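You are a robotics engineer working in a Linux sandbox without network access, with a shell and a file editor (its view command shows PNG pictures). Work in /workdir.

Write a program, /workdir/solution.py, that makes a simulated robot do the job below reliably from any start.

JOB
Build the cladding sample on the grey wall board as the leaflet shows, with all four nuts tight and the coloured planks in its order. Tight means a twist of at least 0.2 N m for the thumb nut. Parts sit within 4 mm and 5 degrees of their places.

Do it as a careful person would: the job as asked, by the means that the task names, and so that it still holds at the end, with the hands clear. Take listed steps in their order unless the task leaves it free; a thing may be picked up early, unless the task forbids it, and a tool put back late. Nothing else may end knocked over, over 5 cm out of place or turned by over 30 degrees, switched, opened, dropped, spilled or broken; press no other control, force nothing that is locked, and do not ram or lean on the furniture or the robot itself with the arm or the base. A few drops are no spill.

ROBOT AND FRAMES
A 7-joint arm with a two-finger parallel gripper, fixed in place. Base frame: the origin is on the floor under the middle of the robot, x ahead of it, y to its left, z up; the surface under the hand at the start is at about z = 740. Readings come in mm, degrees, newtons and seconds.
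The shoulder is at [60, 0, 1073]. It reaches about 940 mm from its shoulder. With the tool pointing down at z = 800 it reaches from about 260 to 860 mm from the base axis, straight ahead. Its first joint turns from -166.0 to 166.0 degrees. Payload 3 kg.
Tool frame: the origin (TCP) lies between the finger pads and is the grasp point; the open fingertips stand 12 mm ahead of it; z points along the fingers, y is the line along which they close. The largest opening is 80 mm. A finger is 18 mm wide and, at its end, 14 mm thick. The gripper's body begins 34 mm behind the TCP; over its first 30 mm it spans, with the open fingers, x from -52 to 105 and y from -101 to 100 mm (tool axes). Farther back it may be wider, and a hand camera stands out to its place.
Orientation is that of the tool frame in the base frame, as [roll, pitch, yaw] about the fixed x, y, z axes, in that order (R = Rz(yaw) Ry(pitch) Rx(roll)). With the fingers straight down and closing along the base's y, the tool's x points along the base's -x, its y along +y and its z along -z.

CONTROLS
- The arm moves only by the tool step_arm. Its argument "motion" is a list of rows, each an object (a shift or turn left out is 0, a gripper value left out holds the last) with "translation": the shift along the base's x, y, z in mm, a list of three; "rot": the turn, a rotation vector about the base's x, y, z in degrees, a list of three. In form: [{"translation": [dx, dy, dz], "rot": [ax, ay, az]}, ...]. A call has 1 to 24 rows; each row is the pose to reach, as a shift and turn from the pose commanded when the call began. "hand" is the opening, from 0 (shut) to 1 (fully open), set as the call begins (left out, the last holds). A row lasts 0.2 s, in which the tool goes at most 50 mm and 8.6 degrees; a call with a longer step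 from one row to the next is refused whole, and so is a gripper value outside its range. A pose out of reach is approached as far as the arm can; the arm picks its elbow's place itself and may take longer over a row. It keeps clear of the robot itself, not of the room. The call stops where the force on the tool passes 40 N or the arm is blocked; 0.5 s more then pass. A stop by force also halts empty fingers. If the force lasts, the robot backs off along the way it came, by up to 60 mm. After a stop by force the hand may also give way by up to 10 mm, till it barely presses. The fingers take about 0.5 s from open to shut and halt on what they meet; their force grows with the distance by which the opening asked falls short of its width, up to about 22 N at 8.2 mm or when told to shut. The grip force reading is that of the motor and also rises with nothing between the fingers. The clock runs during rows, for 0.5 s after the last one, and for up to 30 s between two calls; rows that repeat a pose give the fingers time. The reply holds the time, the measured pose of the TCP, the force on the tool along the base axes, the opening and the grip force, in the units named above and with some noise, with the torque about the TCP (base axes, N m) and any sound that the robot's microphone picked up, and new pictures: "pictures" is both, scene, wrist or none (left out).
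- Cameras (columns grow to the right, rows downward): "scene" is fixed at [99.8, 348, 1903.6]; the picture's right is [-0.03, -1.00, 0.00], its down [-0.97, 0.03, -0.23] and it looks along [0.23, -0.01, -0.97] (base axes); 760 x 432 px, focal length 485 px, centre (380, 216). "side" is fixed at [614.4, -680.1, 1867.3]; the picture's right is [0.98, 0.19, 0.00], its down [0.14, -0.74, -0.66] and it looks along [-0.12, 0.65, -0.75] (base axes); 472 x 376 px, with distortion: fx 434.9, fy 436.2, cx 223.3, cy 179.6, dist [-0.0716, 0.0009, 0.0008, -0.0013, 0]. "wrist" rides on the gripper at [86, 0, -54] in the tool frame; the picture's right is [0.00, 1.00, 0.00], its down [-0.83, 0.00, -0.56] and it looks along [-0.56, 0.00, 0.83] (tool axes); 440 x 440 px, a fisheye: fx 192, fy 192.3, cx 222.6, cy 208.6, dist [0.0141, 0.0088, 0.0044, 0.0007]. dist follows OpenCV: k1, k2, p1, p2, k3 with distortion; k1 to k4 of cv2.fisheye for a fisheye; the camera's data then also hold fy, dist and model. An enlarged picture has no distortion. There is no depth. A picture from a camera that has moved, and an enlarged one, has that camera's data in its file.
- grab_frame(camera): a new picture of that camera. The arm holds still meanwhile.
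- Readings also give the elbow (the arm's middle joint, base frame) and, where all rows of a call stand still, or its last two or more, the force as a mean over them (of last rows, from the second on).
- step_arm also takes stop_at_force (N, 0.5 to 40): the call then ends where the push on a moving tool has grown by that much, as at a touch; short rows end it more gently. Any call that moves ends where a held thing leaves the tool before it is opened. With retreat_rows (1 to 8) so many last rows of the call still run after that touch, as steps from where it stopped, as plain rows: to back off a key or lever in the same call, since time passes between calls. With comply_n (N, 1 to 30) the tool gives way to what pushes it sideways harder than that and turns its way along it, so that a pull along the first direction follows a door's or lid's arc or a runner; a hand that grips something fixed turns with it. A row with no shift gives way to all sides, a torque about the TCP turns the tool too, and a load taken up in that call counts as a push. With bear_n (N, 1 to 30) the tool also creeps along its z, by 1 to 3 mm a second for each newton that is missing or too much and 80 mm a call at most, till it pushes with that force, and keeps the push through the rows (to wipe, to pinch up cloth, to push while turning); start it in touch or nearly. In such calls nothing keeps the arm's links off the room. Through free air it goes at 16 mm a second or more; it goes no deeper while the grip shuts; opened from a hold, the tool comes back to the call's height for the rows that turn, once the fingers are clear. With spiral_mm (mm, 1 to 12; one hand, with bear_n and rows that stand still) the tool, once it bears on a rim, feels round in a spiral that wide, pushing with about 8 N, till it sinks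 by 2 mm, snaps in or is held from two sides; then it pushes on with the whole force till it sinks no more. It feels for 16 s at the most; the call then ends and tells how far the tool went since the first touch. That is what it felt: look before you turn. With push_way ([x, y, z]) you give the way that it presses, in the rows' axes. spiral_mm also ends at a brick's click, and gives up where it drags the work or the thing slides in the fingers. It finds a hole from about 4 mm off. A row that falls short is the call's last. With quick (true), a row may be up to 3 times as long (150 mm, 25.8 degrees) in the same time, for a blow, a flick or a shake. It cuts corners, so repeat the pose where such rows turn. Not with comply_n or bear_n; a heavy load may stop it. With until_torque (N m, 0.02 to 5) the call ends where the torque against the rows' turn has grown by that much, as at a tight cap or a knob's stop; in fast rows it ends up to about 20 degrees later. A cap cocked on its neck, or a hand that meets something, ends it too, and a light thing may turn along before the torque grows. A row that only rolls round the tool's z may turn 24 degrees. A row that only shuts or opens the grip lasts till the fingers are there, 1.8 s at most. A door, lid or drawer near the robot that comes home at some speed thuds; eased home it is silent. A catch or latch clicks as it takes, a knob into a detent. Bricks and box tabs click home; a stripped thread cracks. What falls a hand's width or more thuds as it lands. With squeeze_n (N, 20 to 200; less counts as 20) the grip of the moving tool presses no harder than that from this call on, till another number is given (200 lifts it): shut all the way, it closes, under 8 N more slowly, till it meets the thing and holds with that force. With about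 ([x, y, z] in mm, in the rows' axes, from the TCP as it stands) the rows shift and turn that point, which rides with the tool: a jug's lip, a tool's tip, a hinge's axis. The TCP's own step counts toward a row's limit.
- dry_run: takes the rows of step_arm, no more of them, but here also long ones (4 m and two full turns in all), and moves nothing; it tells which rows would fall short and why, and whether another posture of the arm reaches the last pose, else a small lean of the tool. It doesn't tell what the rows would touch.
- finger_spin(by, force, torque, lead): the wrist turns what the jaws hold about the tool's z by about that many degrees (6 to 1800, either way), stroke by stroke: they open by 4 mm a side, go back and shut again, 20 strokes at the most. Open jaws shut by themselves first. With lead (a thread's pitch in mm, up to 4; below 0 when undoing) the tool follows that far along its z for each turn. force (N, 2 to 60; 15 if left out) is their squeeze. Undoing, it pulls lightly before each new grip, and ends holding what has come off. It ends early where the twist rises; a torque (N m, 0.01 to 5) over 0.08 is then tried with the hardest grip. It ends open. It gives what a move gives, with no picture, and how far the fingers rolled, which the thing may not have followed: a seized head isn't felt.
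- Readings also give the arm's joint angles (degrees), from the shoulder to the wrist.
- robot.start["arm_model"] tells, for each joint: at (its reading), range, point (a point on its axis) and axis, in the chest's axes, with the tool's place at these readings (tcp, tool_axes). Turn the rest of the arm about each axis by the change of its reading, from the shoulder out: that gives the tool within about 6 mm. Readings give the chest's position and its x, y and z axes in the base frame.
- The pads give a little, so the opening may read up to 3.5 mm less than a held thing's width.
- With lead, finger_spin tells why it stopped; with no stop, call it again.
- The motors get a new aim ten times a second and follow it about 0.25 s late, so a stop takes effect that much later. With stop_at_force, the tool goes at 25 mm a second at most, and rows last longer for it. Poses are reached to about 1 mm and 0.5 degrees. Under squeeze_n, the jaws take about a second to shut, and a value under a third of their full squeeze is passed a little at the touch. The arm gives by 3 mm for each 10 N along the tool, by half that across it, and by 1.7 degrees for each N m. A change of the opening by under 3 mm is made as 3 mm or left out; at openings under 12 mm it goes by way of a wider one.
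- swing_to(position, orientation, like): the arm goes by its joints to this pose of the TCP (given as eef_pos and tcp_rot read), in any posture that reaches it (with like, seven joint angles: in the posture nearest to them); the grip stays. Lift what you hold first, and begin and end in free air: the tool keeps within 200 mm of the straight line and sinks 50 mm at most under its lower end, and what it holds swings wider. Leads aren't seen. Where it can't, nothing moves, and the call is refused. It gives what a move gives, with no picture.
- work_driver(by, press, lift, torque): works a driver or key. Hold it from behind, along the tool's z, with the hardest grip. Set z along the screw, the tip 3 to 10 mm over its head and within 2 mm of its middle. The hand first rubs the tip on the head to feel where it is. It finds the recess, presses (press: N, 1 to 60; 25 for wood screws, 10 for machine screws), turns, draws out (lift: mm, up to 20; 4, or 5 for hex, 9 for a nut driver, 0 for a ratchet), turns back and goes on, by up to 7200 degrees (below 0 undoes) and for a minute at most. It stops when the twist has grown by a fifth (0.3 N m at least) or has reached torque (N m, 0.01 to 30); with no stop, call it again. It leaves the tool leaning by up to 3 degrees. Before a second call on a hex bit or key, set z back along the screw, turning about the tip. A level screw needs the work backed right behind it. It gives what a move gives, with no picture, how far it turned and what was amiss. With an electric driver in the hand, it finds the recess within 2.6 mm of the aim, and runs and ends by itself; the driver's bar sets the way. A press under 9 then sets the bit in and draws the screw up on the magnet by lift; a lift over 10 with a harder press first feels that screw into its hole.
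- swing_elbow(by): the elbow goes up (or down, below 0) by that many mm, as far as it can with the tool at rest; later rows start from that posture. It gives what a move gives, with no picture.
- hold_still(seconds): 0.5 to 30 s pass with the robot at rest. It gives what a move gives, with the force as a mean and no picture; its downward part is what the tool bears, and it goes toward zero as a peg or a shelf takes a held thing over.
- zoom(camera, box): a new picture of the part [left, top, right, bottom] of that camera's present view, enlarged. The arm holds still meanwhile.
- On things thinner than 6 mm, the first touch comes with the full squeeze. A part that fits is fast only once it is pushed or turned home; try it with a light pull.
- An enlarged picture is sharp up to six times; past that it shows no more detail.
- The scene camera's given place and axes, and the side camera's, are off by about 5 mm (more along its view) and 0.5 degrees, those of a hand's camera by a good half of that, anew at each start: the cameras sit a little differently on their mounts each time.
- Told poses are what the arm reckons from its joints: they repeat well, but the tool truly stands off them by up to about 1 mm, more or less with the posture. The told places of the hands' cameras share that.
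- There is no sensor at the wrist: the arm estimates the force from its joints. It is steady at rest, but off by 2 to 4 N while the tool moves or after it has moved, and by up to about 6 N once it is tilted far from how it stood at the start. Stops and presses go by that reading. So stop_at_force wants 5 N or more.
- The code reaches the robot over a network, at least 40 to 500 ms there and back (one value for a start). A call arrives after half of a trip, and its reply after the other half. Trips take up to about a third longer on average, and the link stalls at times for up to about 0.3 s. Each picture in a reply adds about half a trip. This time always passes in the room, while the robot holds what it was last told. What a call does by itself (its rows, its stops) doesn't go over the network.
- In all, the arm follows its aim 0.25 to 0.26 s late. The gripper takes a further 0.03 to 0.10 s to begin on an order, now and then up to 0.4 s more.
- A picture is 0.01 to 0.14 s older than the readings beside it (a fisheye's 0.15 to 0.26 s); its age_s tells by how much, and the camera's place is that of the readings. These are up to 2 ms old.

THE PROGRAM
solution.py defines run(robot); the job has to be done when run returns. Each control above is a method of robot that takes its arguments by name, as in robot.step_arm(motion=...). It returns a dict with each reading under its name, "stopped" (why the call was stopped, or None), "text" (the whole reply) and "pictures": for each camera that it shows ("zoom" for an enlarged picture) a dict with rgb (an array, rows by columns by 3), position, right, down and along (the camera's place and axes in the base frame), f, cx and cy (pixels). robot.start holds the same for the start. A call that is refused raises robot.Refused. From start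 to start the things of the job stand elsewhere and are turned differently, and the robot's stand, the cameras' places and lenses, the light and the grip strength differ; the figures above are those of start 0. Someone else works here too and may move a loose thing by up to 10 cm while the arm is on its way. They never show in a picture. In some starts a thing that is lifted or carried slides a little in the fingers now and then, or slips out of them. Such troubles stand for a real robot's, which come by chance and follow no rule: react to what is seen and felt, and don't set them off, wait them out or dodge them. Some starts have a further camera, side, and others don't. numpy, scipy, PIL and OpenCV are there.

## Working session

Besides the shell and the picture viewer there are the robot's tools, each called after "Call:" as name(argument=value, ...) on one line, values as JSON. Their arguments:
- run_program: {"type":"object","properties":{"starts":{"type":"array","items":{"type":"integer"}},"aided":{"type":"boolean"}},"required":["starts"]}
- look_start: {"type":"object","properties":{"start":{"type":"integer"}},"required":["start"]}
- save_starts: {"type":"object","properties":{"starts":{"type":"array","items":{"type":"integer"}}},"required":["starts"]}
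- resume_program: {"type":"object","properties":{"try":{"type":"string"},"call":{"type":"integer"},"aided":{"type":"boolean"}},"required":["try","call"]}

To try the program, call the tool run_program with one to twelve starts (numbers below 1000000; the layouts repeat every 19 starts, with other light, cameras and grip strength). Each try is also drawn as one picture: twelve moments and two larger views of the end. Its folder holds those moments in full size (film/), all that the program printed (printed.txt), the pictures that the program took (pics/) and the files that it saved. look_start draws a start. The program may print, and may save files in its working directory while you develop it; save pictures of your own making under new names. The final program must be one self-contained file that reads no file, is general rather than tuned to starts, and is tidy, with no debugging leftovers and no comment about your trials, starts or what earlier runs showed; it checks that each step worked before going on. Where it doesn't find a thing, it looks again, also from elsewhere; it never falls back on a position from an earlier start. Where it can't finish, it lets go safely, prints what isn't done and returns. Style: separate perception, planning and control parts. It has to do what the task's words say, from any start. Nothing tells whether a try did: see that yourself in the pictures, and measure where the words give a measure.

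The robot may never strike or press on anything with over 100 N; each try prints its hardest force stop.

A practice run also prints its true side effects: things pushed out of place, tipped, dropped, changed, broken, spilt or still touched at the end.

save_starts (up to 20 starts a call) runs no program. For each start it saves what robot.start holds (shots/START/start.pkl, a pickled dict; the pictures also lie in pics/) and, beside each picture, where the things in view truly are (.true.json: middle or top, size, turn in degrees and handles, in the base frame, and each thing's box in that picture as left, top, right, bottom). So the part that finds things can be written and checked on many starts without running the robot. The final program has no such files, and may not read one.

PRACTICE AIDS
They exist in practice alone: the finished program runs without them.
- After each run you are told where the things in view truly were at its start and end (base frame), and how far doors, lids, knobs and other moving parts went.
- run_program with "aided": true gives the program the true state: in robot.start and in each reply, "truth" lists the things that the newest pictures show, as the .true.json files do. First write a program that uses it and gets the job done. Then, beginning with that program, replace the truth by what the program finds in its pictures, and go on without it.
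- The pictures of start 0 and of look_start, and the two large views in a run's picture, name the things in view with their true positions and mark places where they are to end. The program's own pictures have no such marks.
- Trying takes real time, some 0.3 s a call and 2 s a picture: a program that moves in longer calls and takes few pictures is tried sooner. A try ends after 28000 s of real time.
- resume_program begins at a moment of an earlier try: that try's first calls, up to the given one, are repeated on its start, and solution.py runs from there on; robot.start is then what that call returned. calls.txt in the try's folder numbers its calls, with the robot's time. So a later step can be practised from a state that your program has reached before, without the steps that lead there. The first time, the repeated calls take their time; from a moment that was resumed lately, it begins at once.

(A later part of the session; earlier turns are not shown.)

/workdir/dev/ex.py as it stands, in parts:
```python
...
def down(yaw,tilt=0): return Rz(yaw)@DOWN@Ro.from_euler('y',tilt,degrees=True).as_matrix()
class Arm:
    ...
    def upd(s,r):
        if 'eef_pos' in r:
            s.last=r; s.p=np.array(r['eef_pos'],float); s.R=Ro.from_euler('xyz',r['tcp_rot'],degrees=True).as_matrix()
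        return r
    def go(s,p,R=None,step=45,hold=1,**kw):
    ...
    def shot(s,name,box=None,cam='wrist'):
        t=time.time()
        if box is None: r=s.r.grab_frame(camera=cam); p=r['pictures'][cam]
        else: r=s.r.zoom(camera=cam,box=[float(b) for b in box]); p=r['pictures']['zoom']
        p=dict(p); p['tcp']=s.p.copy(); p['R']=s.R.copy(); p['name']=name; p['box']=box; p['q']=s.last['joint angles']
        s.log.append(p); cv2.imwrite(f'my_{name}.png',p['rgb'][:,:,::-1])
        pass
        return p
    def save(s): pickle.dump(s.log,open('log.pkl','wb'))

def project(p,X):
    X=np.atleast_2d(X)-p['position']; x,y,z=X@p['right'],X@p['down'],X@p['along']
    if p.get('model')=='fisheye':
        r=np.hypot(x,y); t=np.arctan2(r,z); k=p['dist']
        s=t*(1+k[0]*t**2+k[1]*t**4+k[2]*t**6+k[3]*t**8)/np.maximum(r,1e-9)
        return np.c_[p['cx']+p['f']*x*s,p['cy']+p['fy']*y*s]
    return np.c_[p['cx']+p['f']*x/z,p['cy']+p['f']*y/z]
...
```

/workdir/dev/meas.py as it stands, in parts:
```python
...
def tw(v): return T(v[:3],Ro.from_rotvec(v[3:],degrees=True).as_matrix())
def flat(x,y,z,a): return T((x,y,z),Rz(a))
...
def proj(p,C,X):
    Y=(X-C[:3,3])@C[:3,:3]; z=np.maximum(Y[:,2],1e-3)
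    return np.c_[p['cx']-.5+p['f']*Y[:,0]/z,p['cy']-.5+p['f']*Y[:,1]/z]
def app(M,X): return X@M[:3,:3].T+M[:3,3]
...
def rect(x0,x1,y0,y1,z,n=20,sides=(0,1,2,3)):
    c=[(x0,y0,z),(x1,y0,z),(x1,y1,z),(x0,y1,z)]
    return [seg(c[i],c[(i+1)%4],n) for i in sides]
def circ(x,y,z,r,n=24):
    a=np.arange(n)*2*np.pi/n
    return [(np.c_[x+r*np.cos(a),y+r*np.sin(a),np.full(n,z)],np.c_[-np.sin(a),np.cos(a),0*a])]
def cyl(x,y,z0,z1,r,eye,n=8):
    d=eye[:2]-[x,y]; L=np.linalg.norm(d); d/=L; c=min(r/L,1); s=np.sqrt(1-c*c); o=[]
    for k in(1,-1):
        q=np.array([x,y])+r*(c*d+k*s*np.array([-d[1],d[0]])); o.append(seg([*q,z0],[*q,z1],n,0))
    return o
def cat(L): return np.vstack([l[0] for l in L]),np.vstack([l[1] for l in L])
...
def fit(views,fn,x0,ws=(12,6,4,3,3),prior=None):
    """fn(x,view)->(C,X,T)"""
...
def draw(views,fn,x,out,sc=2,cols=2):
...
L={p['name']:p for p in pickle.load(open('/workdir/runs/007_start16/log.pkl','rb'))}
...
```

View /workdir/pics/a.png

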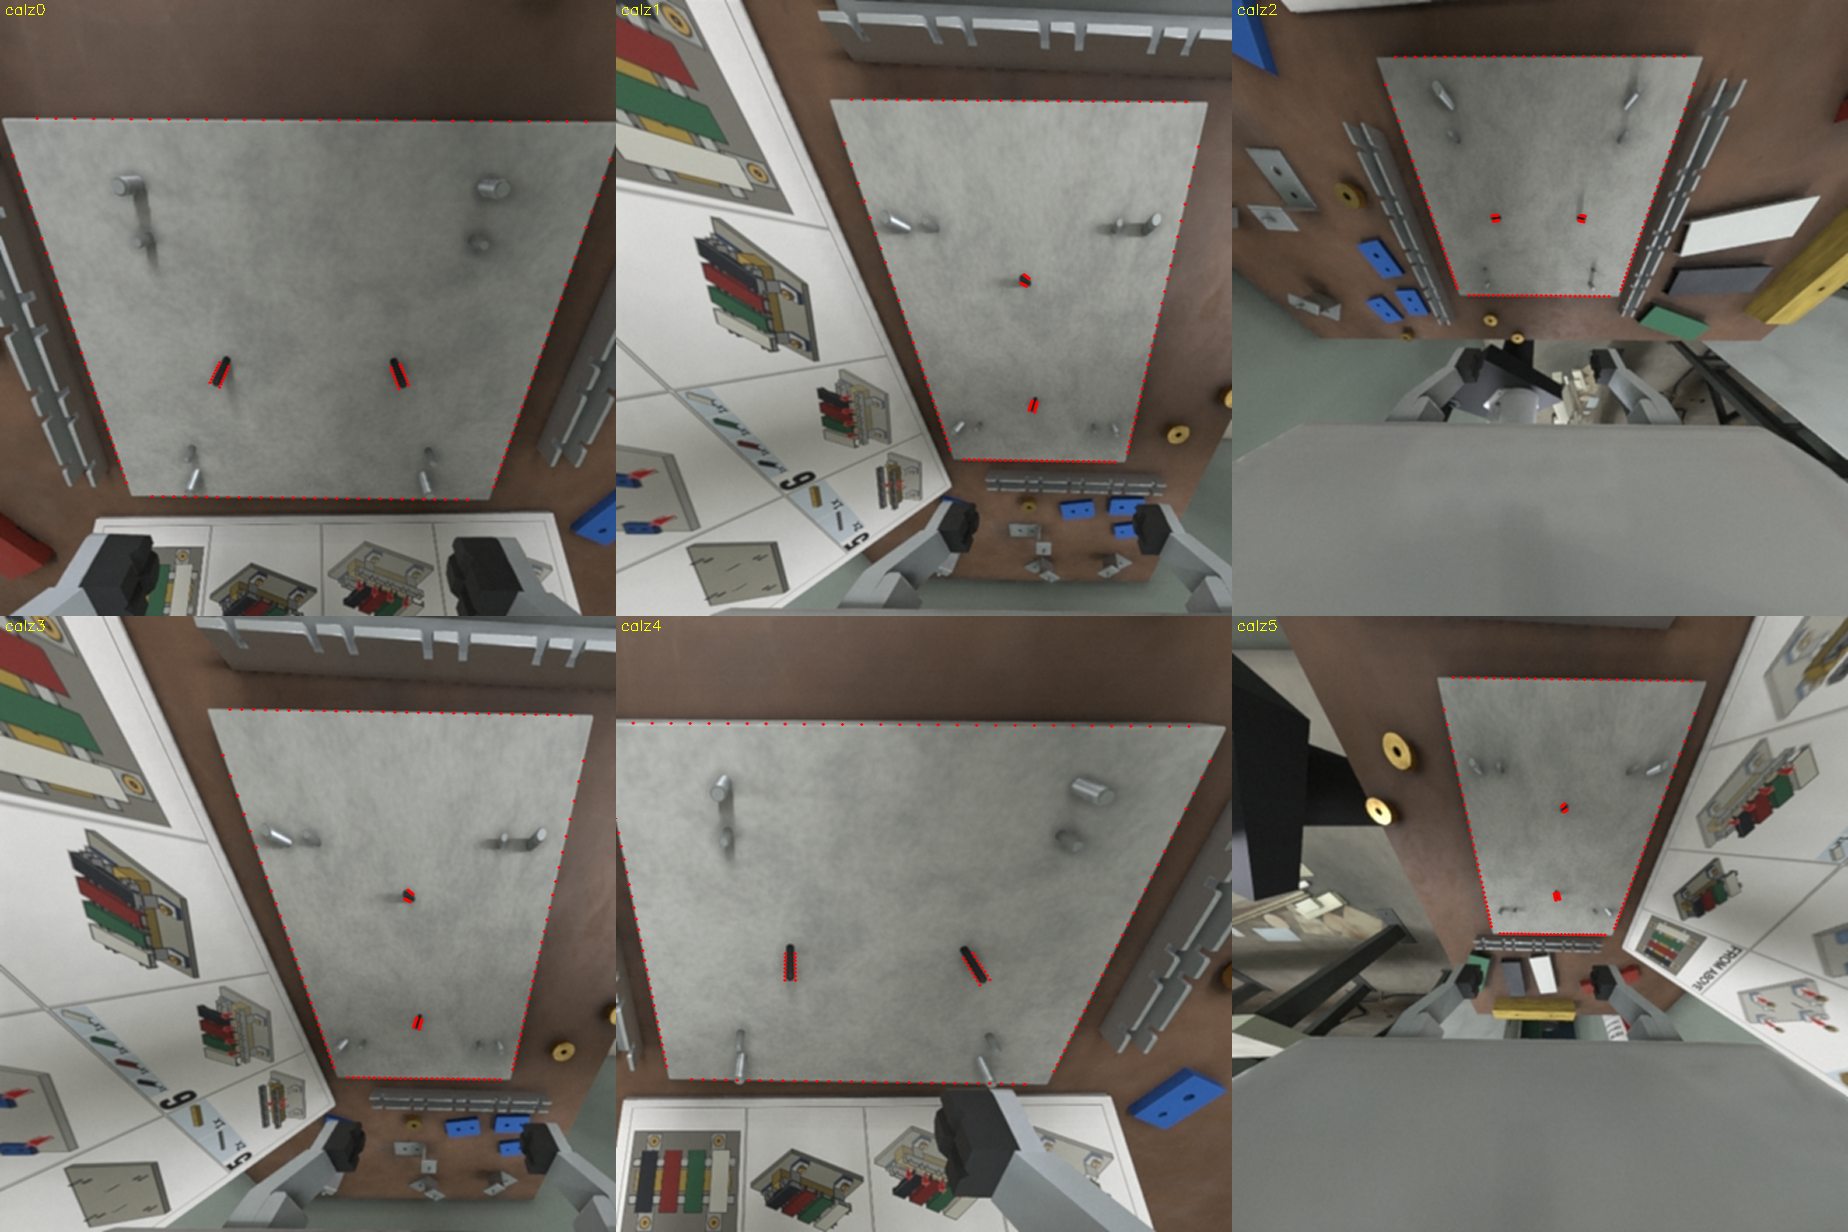

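```bash
cd /workdir/dev; cat > m2.py <<'EOF'
from meas import *
V=[L[f'calz{k}'] for k in range(6)]+[v for k,v in L.items() if k.startswith('pad')]
def fn(x,v):
    C=v['C']@tw(x[:6])
    if v['name'].startswith('cal'):
        B=flat(*x[6:10]); eye=app(np.linalg.inv(B),C[:3,3])
        X,Tn=cat(rect(-150,150,-125,125,0,30)+cyl(55,0,8,32,3,eye)+cyl(-55,0,8,32,3,eye))
    else:
        B=flat(x[10],x[11],740,x[12]); X,Tn=cat(rect(-20,20,-29,29,10)+circ(0,x[13],10,x[14])+circ(0,x[15],10,x[16]))
    return C,app(B,X),Tn@B[:3,:3].T
x=fit(V,fn,[2.8,-1,-.5,.35,-.4,-.43,517,349,756,-45.3,280.3,497.5,-35,8,4.5,-17,3.5],ws=(14,10,6,3,2,2),prior=np.array([3,3,3,.4,.4,.4,10,10,10,5,5,5,5,5,5,5,5]))
print(x); draw(V[6:],fn,x,'/workdir/pics/a.png',2,2); np.save('he.npy',x[:10])
for v in V[6:]:
    def f2(y,v): z=x.copy(); z[10:13]=y; return fn(z,v)
    print(v['name'],fit([v],f2,x[10:13],ws=(4,2)))
EOF
python3 m2.py
```

```text
n 1409 mad 0.197
[  3.3    0.93  -2.73   0.41  -0.5   -0.41 517.39 349.88 759.63 -45.42 280.62 498.49 -34.77   9.02   4.4  -15.97   3.51]
n 128 mad 0.178
pad_55_20 [280.63 498.43 -34.73]
n 128 mad 0.197
pad_55_130 [280.66 498.57 -34.77]
n 128 mad 0.269
pad_145_20 [280.61 498.47 -34.81]
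n 128 mad 0.242
pad_145_130 [280.64 498.53 -34.79]
```

View /workdir/pics/a.png

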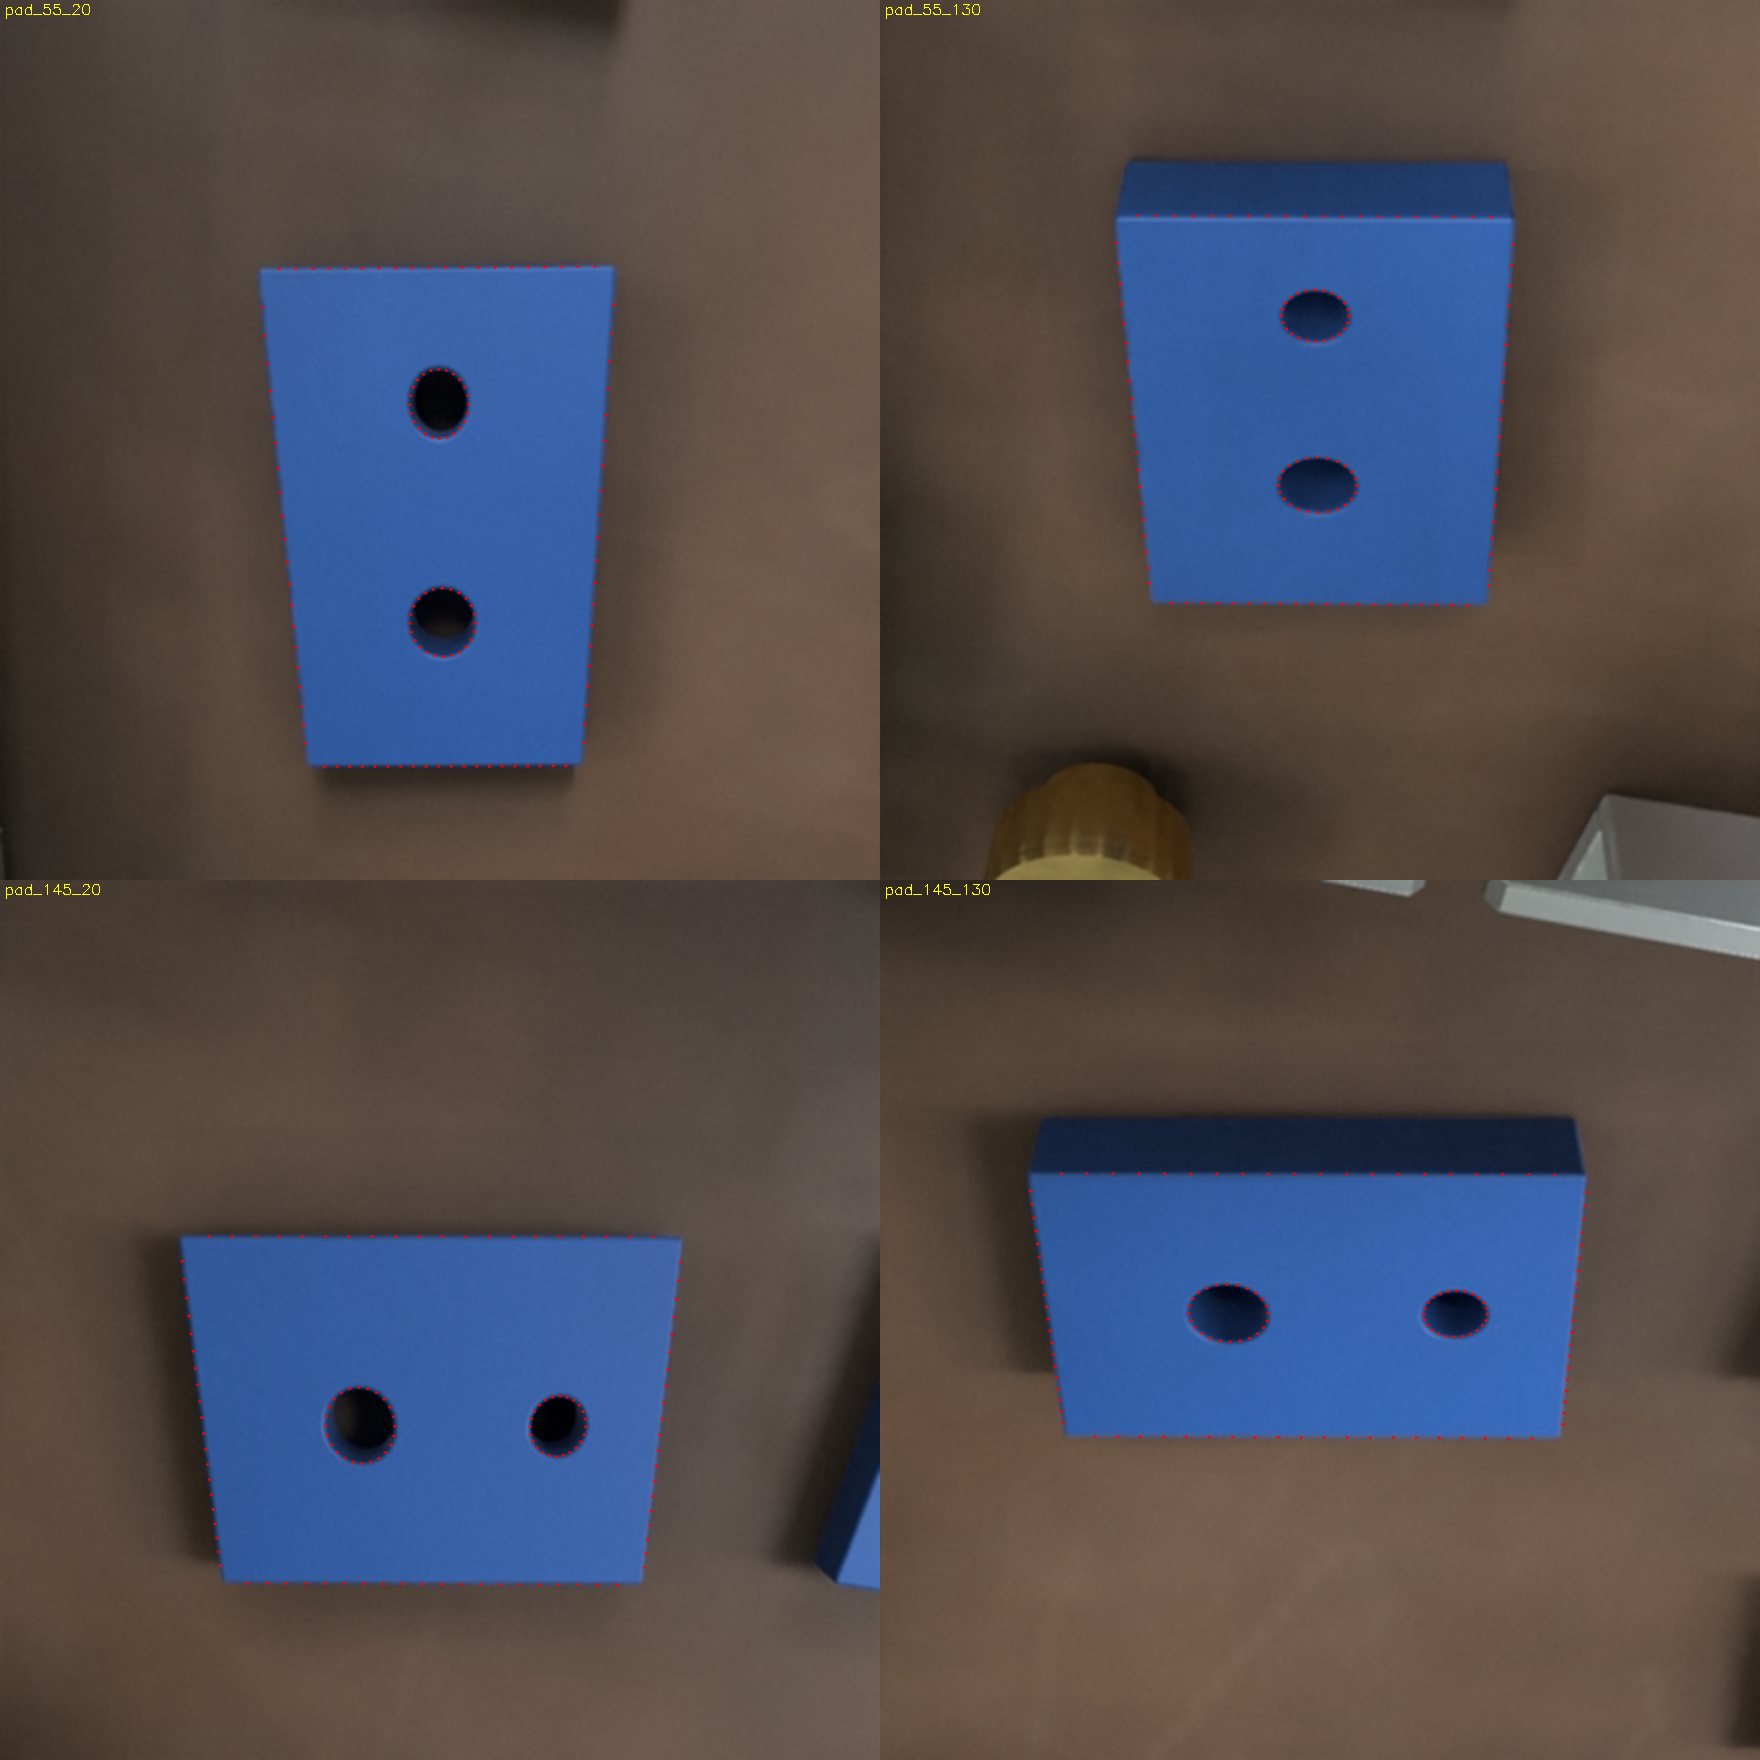

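```bash
cd /workdir/dev; cat > m3.py <<'EOF'
from meas import *
he=np.load('he.npy'); H=tw(he[:6]); B=flat(*he[6:8],760,he[9])
def back(name,uv,z,M=np.eye(4)):
    v=L[name]; C=v['C']@H; d=C[:3,:3]@[(uv[0]+.5-v['cx'])/v['f'],(uv[1]+.5-v['cy'])/v['f'],1]
    return app(np.linalg.inv(M),C[:3,3]+d*(z-C[2,3])/d[2])
def tri(obs,M=np.eye(4)):
    A=np.zeros((3,3));b=np.zeros(3)
    for name,uv in obs:
        v=L[name]; C=v['C']@H; d=C[:3,:3]@[(uv[0]+.5-v['cx'])/v['f'],(uv[1]+.5-v['cy'])/v['f'],1]; d/=np.linalg.norm(d)
        P=np.eye(3)-np.outer(d,d); A+=P; b+=P@C[:3,3]
    return app(np.linalg.inv(M),np.linalg.solve(A,b))
if __name__=='__main__':
  print('stud',tri([('stud2_-45_130',(122,296)),('stud2_-45_20',(132,286)),('stud2_45_130',(212,245)),('stud2_45_20',(218,190))],B))
  print('pin',tri([('stud2_-45_130',(280,261)),('stud2_-45_20',(280,278)),('stud2_45_130',(213,310)),('stud2_45_20',(217,335))],B))
  print('stud',tri([('stud_135_130',(294,303)),('stud_135_20',(293,292)),('stud_45_130',(213,245)),('stud_45_20',(220,203))],B))
  print('bpin',tri([('bpin_135_130',(212,299)),('bpin_135_20',(214,294)),('bpin_45_130',(214,299)),('bpin_45_20',(216,295))],B))
  K=flat(295.5,614,740,-48)
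  print('brk pin',tri([('brk_132_130',(322,262)),('brk_132_20',(312,309)),('brk_222_130',(214,320)),('brk_222_20',(219,384)),('brk_42_20',(219,188))],K))
  print('big hole',tri([('brk_132_130',(154,148)),('brk_132_20',(178,286)),('brk_222_130',(217,98)),('brk_222_20',(220,223)),('brk_42_20',(221,330))],K))
  print('small hole',tri([('brk_132_130',(225,149)),('brk_132_20',(230,286)),('brk_222_130',(217,154)),('brk_222_20',(220,287)),('brk_42_20',(222,277))],K))
  print('flange corner',tri([('brk_132_130',(369,184)),('brk_132_20',(352,241))],K),tri([('brk_132_130',(351,277)),('brk_132_20',(328,355))],K))
  print('web corner',tri([('brk_132_130',(268,276)),('brk_132_20',(264,355))],K),tri([('brk_132_130',(91,103)),('brk_132_20',(129,237))],K))
  print('nut',tri([('nut_45_130',(337,270)),('nut_45_20',(351,296))]))
  n=tri([('nut_45_130',(337,270)),('nut_45_20',(351,296))])
  print([np.linalg.norm(back('nut_45_130',u,n[2])-n).round(2) for u in ((257,270),(418,262),(311,270),(364,270))])
EOF
python3 m3.py
```

```text
stud [ 90.19 -97.78  24.38]
pin [ 90.24 -73.11  17.27]
stud [-90.   -97.98  24.01]
bpin [-55.21   0.    34.35]
brk pin [ -0.64 -30.37  49.08]
big hole [-0.42 22.38  4.18]
small hole [-0.67 -2.64  4.14]
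flange corner [ 18.52 -43.04  37.42] [-20.21 -42.62  40.24]
web corner [-20.22 -16.61  40.33] [19.56 41.62  4.45]
nut [353.55 548.32 757.41]
[np.float64(13.34), np.float64(13.3), np.float64(4.38), np.float64(4.4)]
```

```bash
cd /workdir/dev; cat > m4.py <<'EOF'
from m3 import *
def occl(X,eye,boxes):
    d=eye-X; d/=np.linalg.norm(d,axis=1)[:,None]; o=np.zeros(len(X),bool)
    for lo,hi in boxes:
        a=(np.array(lo)+.3-X)/d; b=(np.array(hi)-.3-X)/d
        t0=np.minimum(a,b).max(1); t1=np.maximum(a,b).min(1); o|=(t1>t0)&(t0>0)
    return o
V=[v for k,v in L.items() if k.startswith('brk')]
def geo(x,eye):
    return cat(rect(-x[11],x[11],x[3]+1,42.5,x[4],12,(1,2,3))+circ(0,x[5],x[4],x[6])+circ(0,x[7],x[4],x[8])+rect(-x[11],x[11],x[12],x[3],x[9],12)+cyl(0,x[10],42,47,x[13],eye,5))
x0=[295.2,613.8,-48,-15.5,4,22.5,4.4,-2.5,3.5,40,-30.5,20,-42.5,3]
for v in V:
    eye=app(np.linalg.inv(flat(x0[0],x0[1],740,x0[2])),(v['C']@H)[:3,3]); v['vis']=~occl(geo(x0,eye)[0],eye,[((-20,-19.5,0),(20,-15.5,40)),((-20,-42.5,36),(20,-15.5,40))])
def fn(x,v):
    C=v['C']@H; M=flat(x[0],x[1],740,x[2]); X,Tn=geo(x,app(np.linalg.inv(M),C[:3,3]))
    return C,app(M,X[v['vis']]),Tn[v['vis']]@M[:3,:3].T
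x=fit(V,fn,x0,ws=(6,4,3,2,2)); print(x); draw(V,fn,x,'/workdir/pics/a.png',1.4,3)
V=[v for k,v in L.items() if k.startswith('nut')]
def fn(x,v):
    X,Tn=cat(circ(x[0],x[1],x[2],x[3])+circ(x[0],x[1],x[2],x[4])); return v['C']@H,X,Tn
x=fit(V,fn,[353.5,548.3,757.4,13.3,4.4],ws=(6,4,3,2,2)); print('nut',x)
# side views: unproject onto a vertical plane
def side(name,M,y,xr,zr,sc=10):
    v=L[name]; u,w=np.meshgrid(np.arange(xr[0],xr[1],1/sc),np.arange(zr[1],zr[0],-1/sc))
    q=proj(v,v['C']@H,app(M,np.stack([u,u*0+y,w],-1).reshape(-1,3))).reshape(*u.shape,2).astype(np.float32)
    im=cv2.remap(v['rgb'],q[...,0],q[...,1],cv2.INTER_CUBIC); im=np.clip(im*1.5,0,255).astype(np.uint8)
    for a in range(xr[0],xr[1],5):
        cv2.line(im,((a-xr[0])*sc,0),((a-xr[0])*sc,im.shape[0] if a%10==0 else 10),(0,255,255),1); cv2.putText(im,str(a),((a-xr[0])*sc+2,22),0,.4,(255,255,0),1)
    for a in range(zr[0],zr[1],5):
        cv2.line(im,(0,(zr[1]-a)*sc),(im.shape[1] if a%10==0 else 10,(zr[1]-a)*sc),(0,255,255),1); cv2.putText(im,str(a),(12,(zr[1]-a)*sc),0,.4,(255,255,0),1)
    return im
V=[v for k,v in L.items() if k.startswith('railm') or k.startswith('raile_')]
def fn(x,v):
    M=flat(x[0],x[1],740,x[2]); C=v['C']@H
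    X,Tn=cat(circ(-x[3],0,x[4],x[5])+circ(x[3],0,x[4],x[5])+[seg((a,s*y,24),(b,s*y,24),8) for s in(1,-1) for y in (11,x[6]) for a,b in((-138,-128),(-114,-84),(-48,-18),(18,48),(84,114))]+[seg((-140,s*8.5,24),(-140,s*10.5,24),4) for s in(1,-1)]+[seg((-140,-7,x[4]),(-140,7,x[4]),8)])
    return C,app(M,X),Tn@M[:3,:3].T
x=fit(V,fn,[338.5,452,44,90,4,3.7,8],ws=(8,6,4,3,2,2)); print('rail',x); draw(V,fn,x,'/workdir/pics/b.png',1.1,4)
M=flat(x[0],x[1],740,x[2])
a=side('raile_134_130',M,-11,(-150,-30),(-5,30)); b=side('railm_134_130',M,-11,(-60,60),(-5,30))
V=[v for k,v in L.items() if k.startswith('plank')]
def fn(x,v):
    M=flat(x[0],x[1],740,x[2]); X,Tn=cat(rect(-75,75,-x[3],x[3],x[4],30)); return v['C']@H,app(M,X),Tn@M[:3,:3].T
x=fit(V,fn,[714.5,131,-34,24,20],ws=(10,6,4,3,2,2)); print('plank',x); M=flat(x[0],x[1],740,x[2])
c=side('planke_56_130',M,-24,(-100,20),(-5,30)); d=side('planke_-34_130',M@flat(0,0,0,90),75,(-60,60),(-5,30))
nut=side('pad_55_130',flat(353.55,548.3,740,55-90),0,(-60,60),(-5,30))
cv2.imwrite('/workdir/pics/c.png',np.vstack([a,b,c,d])[:,:,::-1])
V=[v for k,v in L.items() if k.startswith('slab')]
def fn(x,v):
    M=flat(x[0],x[1],740,x[2]); X,Tn=cat(rect(-130,130,-x[3],x[3],x[4],30)+circ(x[5],0,x[4],x[6])+circ(-x[5],0,x[4],x[6])); return v['C']@H,app(M,X),Tn@M[:3,:3].T
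x=fit(V,fn,[814.5,-10,43,26,40,55,4],ws=(10,6,4,3,2,2)); print('slab',x)
EOF
python3 m4.py
```

```text
n 793 mad 0.288
[294.95 614.34 -48.31 -15.97   4.1   22.53   4.26  -2.38   3.3   39.84 -30.41  19.86 -42.31   2.96]
n 94 mad 0.076
nut [353.77 548.57 757.11  13.37   4.32]
n 688 mad 0.41
rail [338.34 452.26  43.49  89.91   3.02   3.96   8.08]
n 691 mad 0.296
plank [714.77 131.66 -33.85  24.    19.54]
n 834 mad 0.186
slab [814.89 -10.04  43.36  26.    40.01  55.11   4.06]
```

View /workdir/pics/c.png

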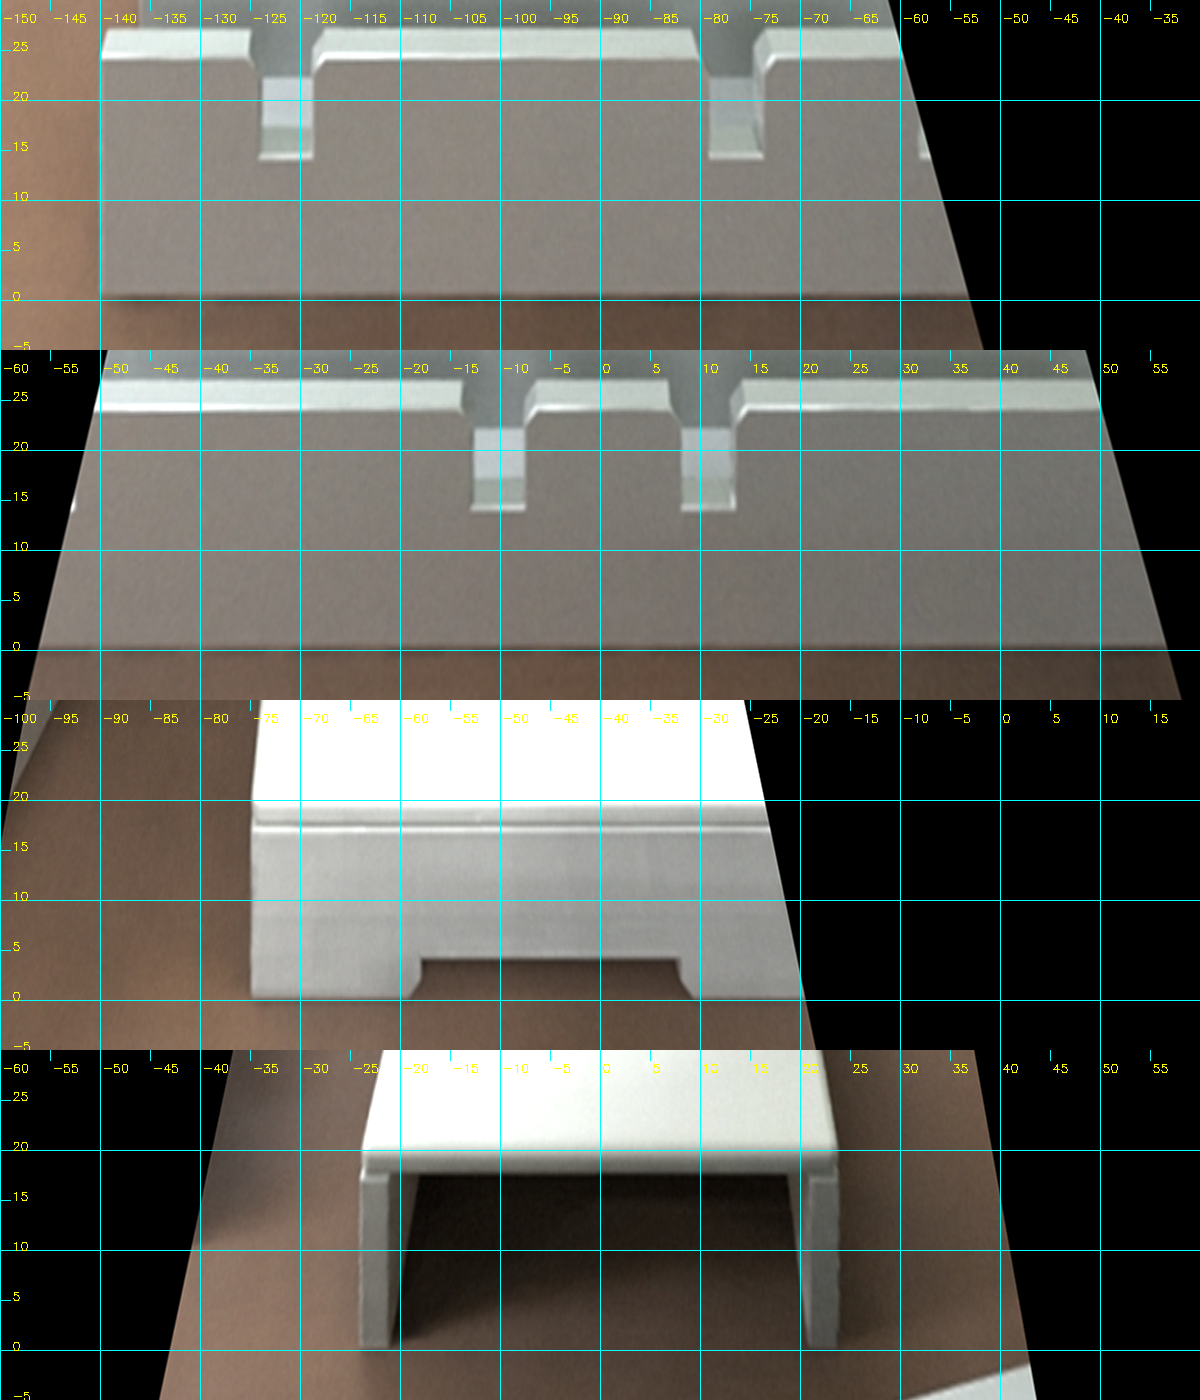

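View /workdir/pics/a.png

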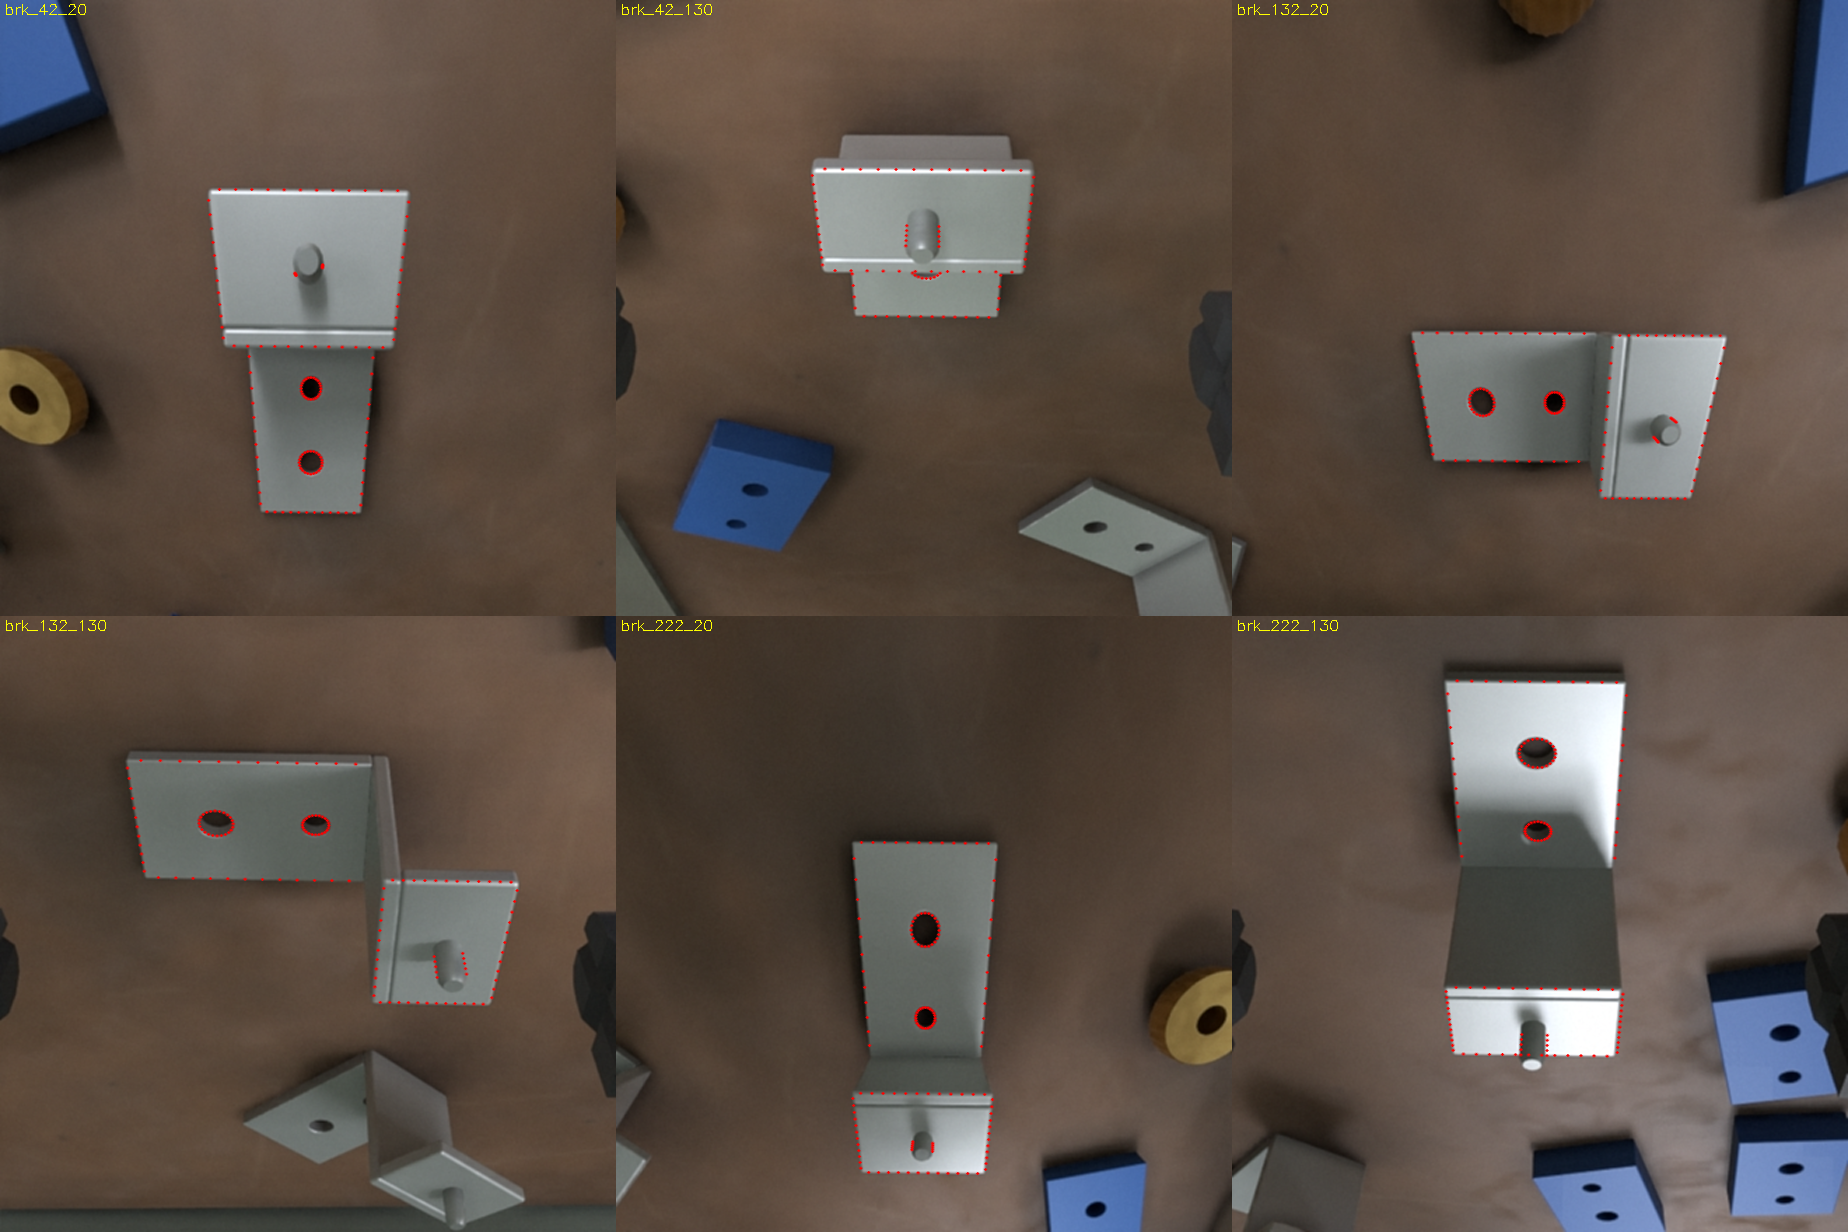

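```bash
cd /workdir; cat > solution.py <<'EOF'
import sys; sys.path.insert(0,'/workdir/dev')
from ex import *
def fixed(a,name,cam,X,rad):
    p=a.r.start['pictures'][cam]; p=dict(p); p.pop('model',None); c=project(p,X)[0]; h=p['f']*rad/np.linalg.norm(X-p['position']); H,W=p['rgb'].shape[:2]
    a.shot(name,[c[0]-h*W/H,c[1]-h,c[0]+h*W/H,c[1]+h],cam)
def run(robot):
    a=Arm(robot)
    P=np.array([480,230,1050.]); S=robot.start['pictures']['scene']['position']
    a.go(P,down(20))
    for h in (1,.5,.3,0):
        a.go(P,hand=h,hold=6); a.shot(f'f{h}',[130,215,310,335]); print(a.last['gripper_width'],a.last['gripper_force'])
    a.go(P,hand=.45,hold=6);a.shot('fz',[175,235,270,330])
    # tool horizontal, seen from the overhead camera
    P=np.array([620,330,1050.]); Z=Ro.from_euler('z',90,degrees=True).as_matrix()
    R=down(30,85); print(R[:,2])
    if R[:2,2]@P[:2]<0: R=down(30,-85)
    a.go(P,R,hand=1); fixed(a,'h0','scene',a.p-a.R[:,2]*50,125); print(a.last['text'])
    a.go(P,R@Z); fixed(a,'h1','scene',a.p-a.R[:,2]*50,125); print(a.last['text'])
    fixed(a,'h1z','scene',a.p-a.R[:,2]*20,60)
    a.go(P,R); fixed(a,'h0z','scene',a.p-a.R[:,2]*20,60);
    a.go(P,R,hand=0,hold=6); fixed(a,'h0c','scene',a.p-a.R[:,2]*20,60);
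    a.go([500,100,900],down(10))
    for tilt in (0,15,30,45):
      for yaw in (0,180):
        R=Ro.from_euler('y',-tilt,degrees=True).as_matrix()@down(yaw)
        w=Ro.from_matrix(down(yaw*.99)@a.R.T).as_rotvec(degrees=True)
        rows=[{'translation':[0,0,0],'rot':w.tolist()}]
        w=Ro.from_matrix(R@a.R.T).as_rotvec(degrees=True)
        rows+=[{'translation':(np.array([60+r,0,755])-a.p).tolist(),'rot':w.tolist()} for r in range(770,900,10)]
        print(tilt,yaw,robot.dry_run(motion=rows))
    a.go([450,100,790],down(10),hold=3)
    r=a.go([450,100,745],step=3,stop_at_force=5); print(r['text'])
    r=a.upd(robot.hold_still(seconds=1)); print(r['text'])
    a.go([450,100,790])
    a.save()
EOF
```

```text
(no output)
```

Call:
run_program(starts=[16])

```text
start 16: the program ran to its end; ended at 33 s after 33 calls; force stops 0; side effects: none; picture: runs/008_start16/film.png
truly, at the start (base frame, mm): wall board middle [517.0, 349.0, 767.0], turned -45.0 degrees; thermal pad middle [227.0, 428.0, 745.0], turned -43.0 degrees; wall bracket middle [88.0, 558.0, 764.0], turned 94.0 degrees; thermal pad middle [164.0, 464.0, 745.0], turned 148.0 degrees; wall bracket middle [295.0, 613.0, 764.0], turned -48.0 degrees; thermal pad middle [280.0, 497.0, 745.0], turned -35.0 degrees; wall bracket middle [190.0, 696.0, 764.0], turned -4.0 degrees; thermal pad middle [434.0, 656.0, 745.0], turned 109.0 degrees; wall bracket middle [371.0, 788.0, 764.0], turned -174.0 degrees; insulation slab middle [814.0, -11.0, 760.0], turned 43.0 degrees; carrier rail middle [338.0, 451.0, 752.0], turned 44.0 degrees; carrier rail middle [624.0, 199.0, 752.0], turned 43.0 degrees; white plank middle [714.0, 130.0, 750.0], turned -34.0 degrees; green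 plank middle [584.0, 4.0, 750.0], turned -65.0 degrees; red plank middle [861.0, 240.0, 750.0], turned -105.0 degrees; black plank middle [671.0, 59.0, 750.0], turned -42.0 degrees
truly, at the end (base frame, mm): wall board middle [517.0, 349.0, 767.0], turned -45.0 degrees; thermal pad middle [227.0, 428.0, 745.0], turned -43.0 degrees; wall bracket middle [88.0, 558.0, 764.0], turned 94.0 degrees; thermal pad middle [164.0, 464.0, 745.0], turned 148.0 degrees; wall bracket middle [295.0, 613.0, 764.0], turned -48.0 degrees; thermal pad middle [280.0, 497.0, 745.0], turned -35.0 degrees; wall bracket middle [190.0, 696.0, 764.0], turned -4.0 degrees; thermal pad middle [434.0, 656.0, 745.0], turned 109.0 degrees; wall bracket middle [371.0, 788.0, 764.0], turned -174.0 degrees; insulation slab middle [814.0, -11.0, 760.0], turned 43.0 degrees; carrier rail middle [338.0, 451.0, 752.0], turned 44.0 degrees; carrier rail middle [624.0, 199.0, 752.0], turned 43.0 degrees; white plank middle [714.0, 130.0, 750.0], turned -34.0 degrees; green plank middle [584.0, 4.0, 750.0], turned -65.0 degrees; red plank middle [861.0, 240.0, 750.0], turned -105.0 degrees; black plank middle [671.0, 59.0, 750.0], turned -42.0 degrees
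d (1 is at the shoulder); short by 7.0 mm and 0.0 degrees; no clear posture reaches the last pose from here)', 'pictures': {}}
30 180 {'stopped': None, 'text': 'would fall short: row 2, 3, 4, 13, 14 (row 2: joint 3, 7 at its end (1 is at the shoulder); short by 34.0 mm and 4.0 degrees; no clear posture reaches the last pose from here)', 'would fall short': 'row 2, 3, 4, 13, 14 (row 2: joint 3, 7 at its end (1 is at the shoulder); short by 34.0 mm and 4.0 degrees; no clear posture reaches the last pose from here)', 'pictures': {}}
45 0 {'stopped': None, 'text': 'would fall short: row 14 (row 14: joint 1, 2 at its end (1 is at the shoulder); short by 6.0 mm and 0.0 degrees; another posture of the arm reaches the last pose)', 'would fall short': 'row 14 (row 14: joint 1, 2 at its end (1 is at the shoulder); short by 6.0 mm and 0.0 degrees; another posture of the arm reaches the last pose)', 'pictures': {}}
45 180 {'stopped': None, 'text': 'would fall short: row 2, 3, 4, 5, 6, 7, 8, 9, 10, 11, 12, 14 (row 2: joint 3, 7 at its end (1 is at the shoulder); short by 164.0 mm and 28.0 degrees; another posture of the arm reaches the last pose)', 'would fall short': 'row 2, 3, 4, 5, 6, 7, 8, 9, 10, 11, 12, 14 (row 2: joint 3, 7 at its end (1 is at the shoulder); short by 164.0 mm and 28.0 degrees; another posture of the arm reaches the last pose)', 'pictures': {}}
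STOP stopped in row 15: the force on the tool changed by as much as was asked; the commanded pose now lies on the row's line, as far along as the tool got
time: 30.1
eef_pos: [450.3, 100.7, 752.4]
tcp_rot: [179.8, -0.1, -169.8]
contact_force: [-1.6, 0.5, 0.5]
torque: [-0.16, -0.22, 0.13]
gripper_width: 0.0
gripper_force: 19.3
joint angles: [-82.3, -64.6, 113.8, 144.0, 93.0, 56.1, -52.0]
elbow: [95.0, 306.9, 1178.9]
joints allow a turn about the tool's z of: [170.0, -150.0]
chest position: [0.0, 0.0, 1073.0]
chest axes: [[1.0, 0.0, 0.0], [0.0, 1.0, 0.0], [0.0, 0.0, 1.0]]
stopped in row 15: the force on the tool changed by as much as was asked; the commanded pose now lies on the row's line, as far along as the tool got
time: 31.7
eef_pos: [450.4, 100.7, 752.4]
tcp_rot: [179.8, -0.1, -169.8]
contact_force: [-1.1, 0.4, -0.5]
mean force: [-1.06, 0.27, -0.41]
torque: [-0.15, -0.23, 0.15]
gripper_width: 0.0
gripper_force: 18.8
joint angles: [-82.3, -64.6, 113.7, 144.0, 93.0, 56.1, -52.0]
elbow: [95.0, 306.9, 1178.9]
chest position: [0.0, 0.0, 1073.0]
chest axes: [[1.0, 0.0, 0.0], [0.0, 1.0, 0.0], [0.0, 0.0, 1.0]]
```

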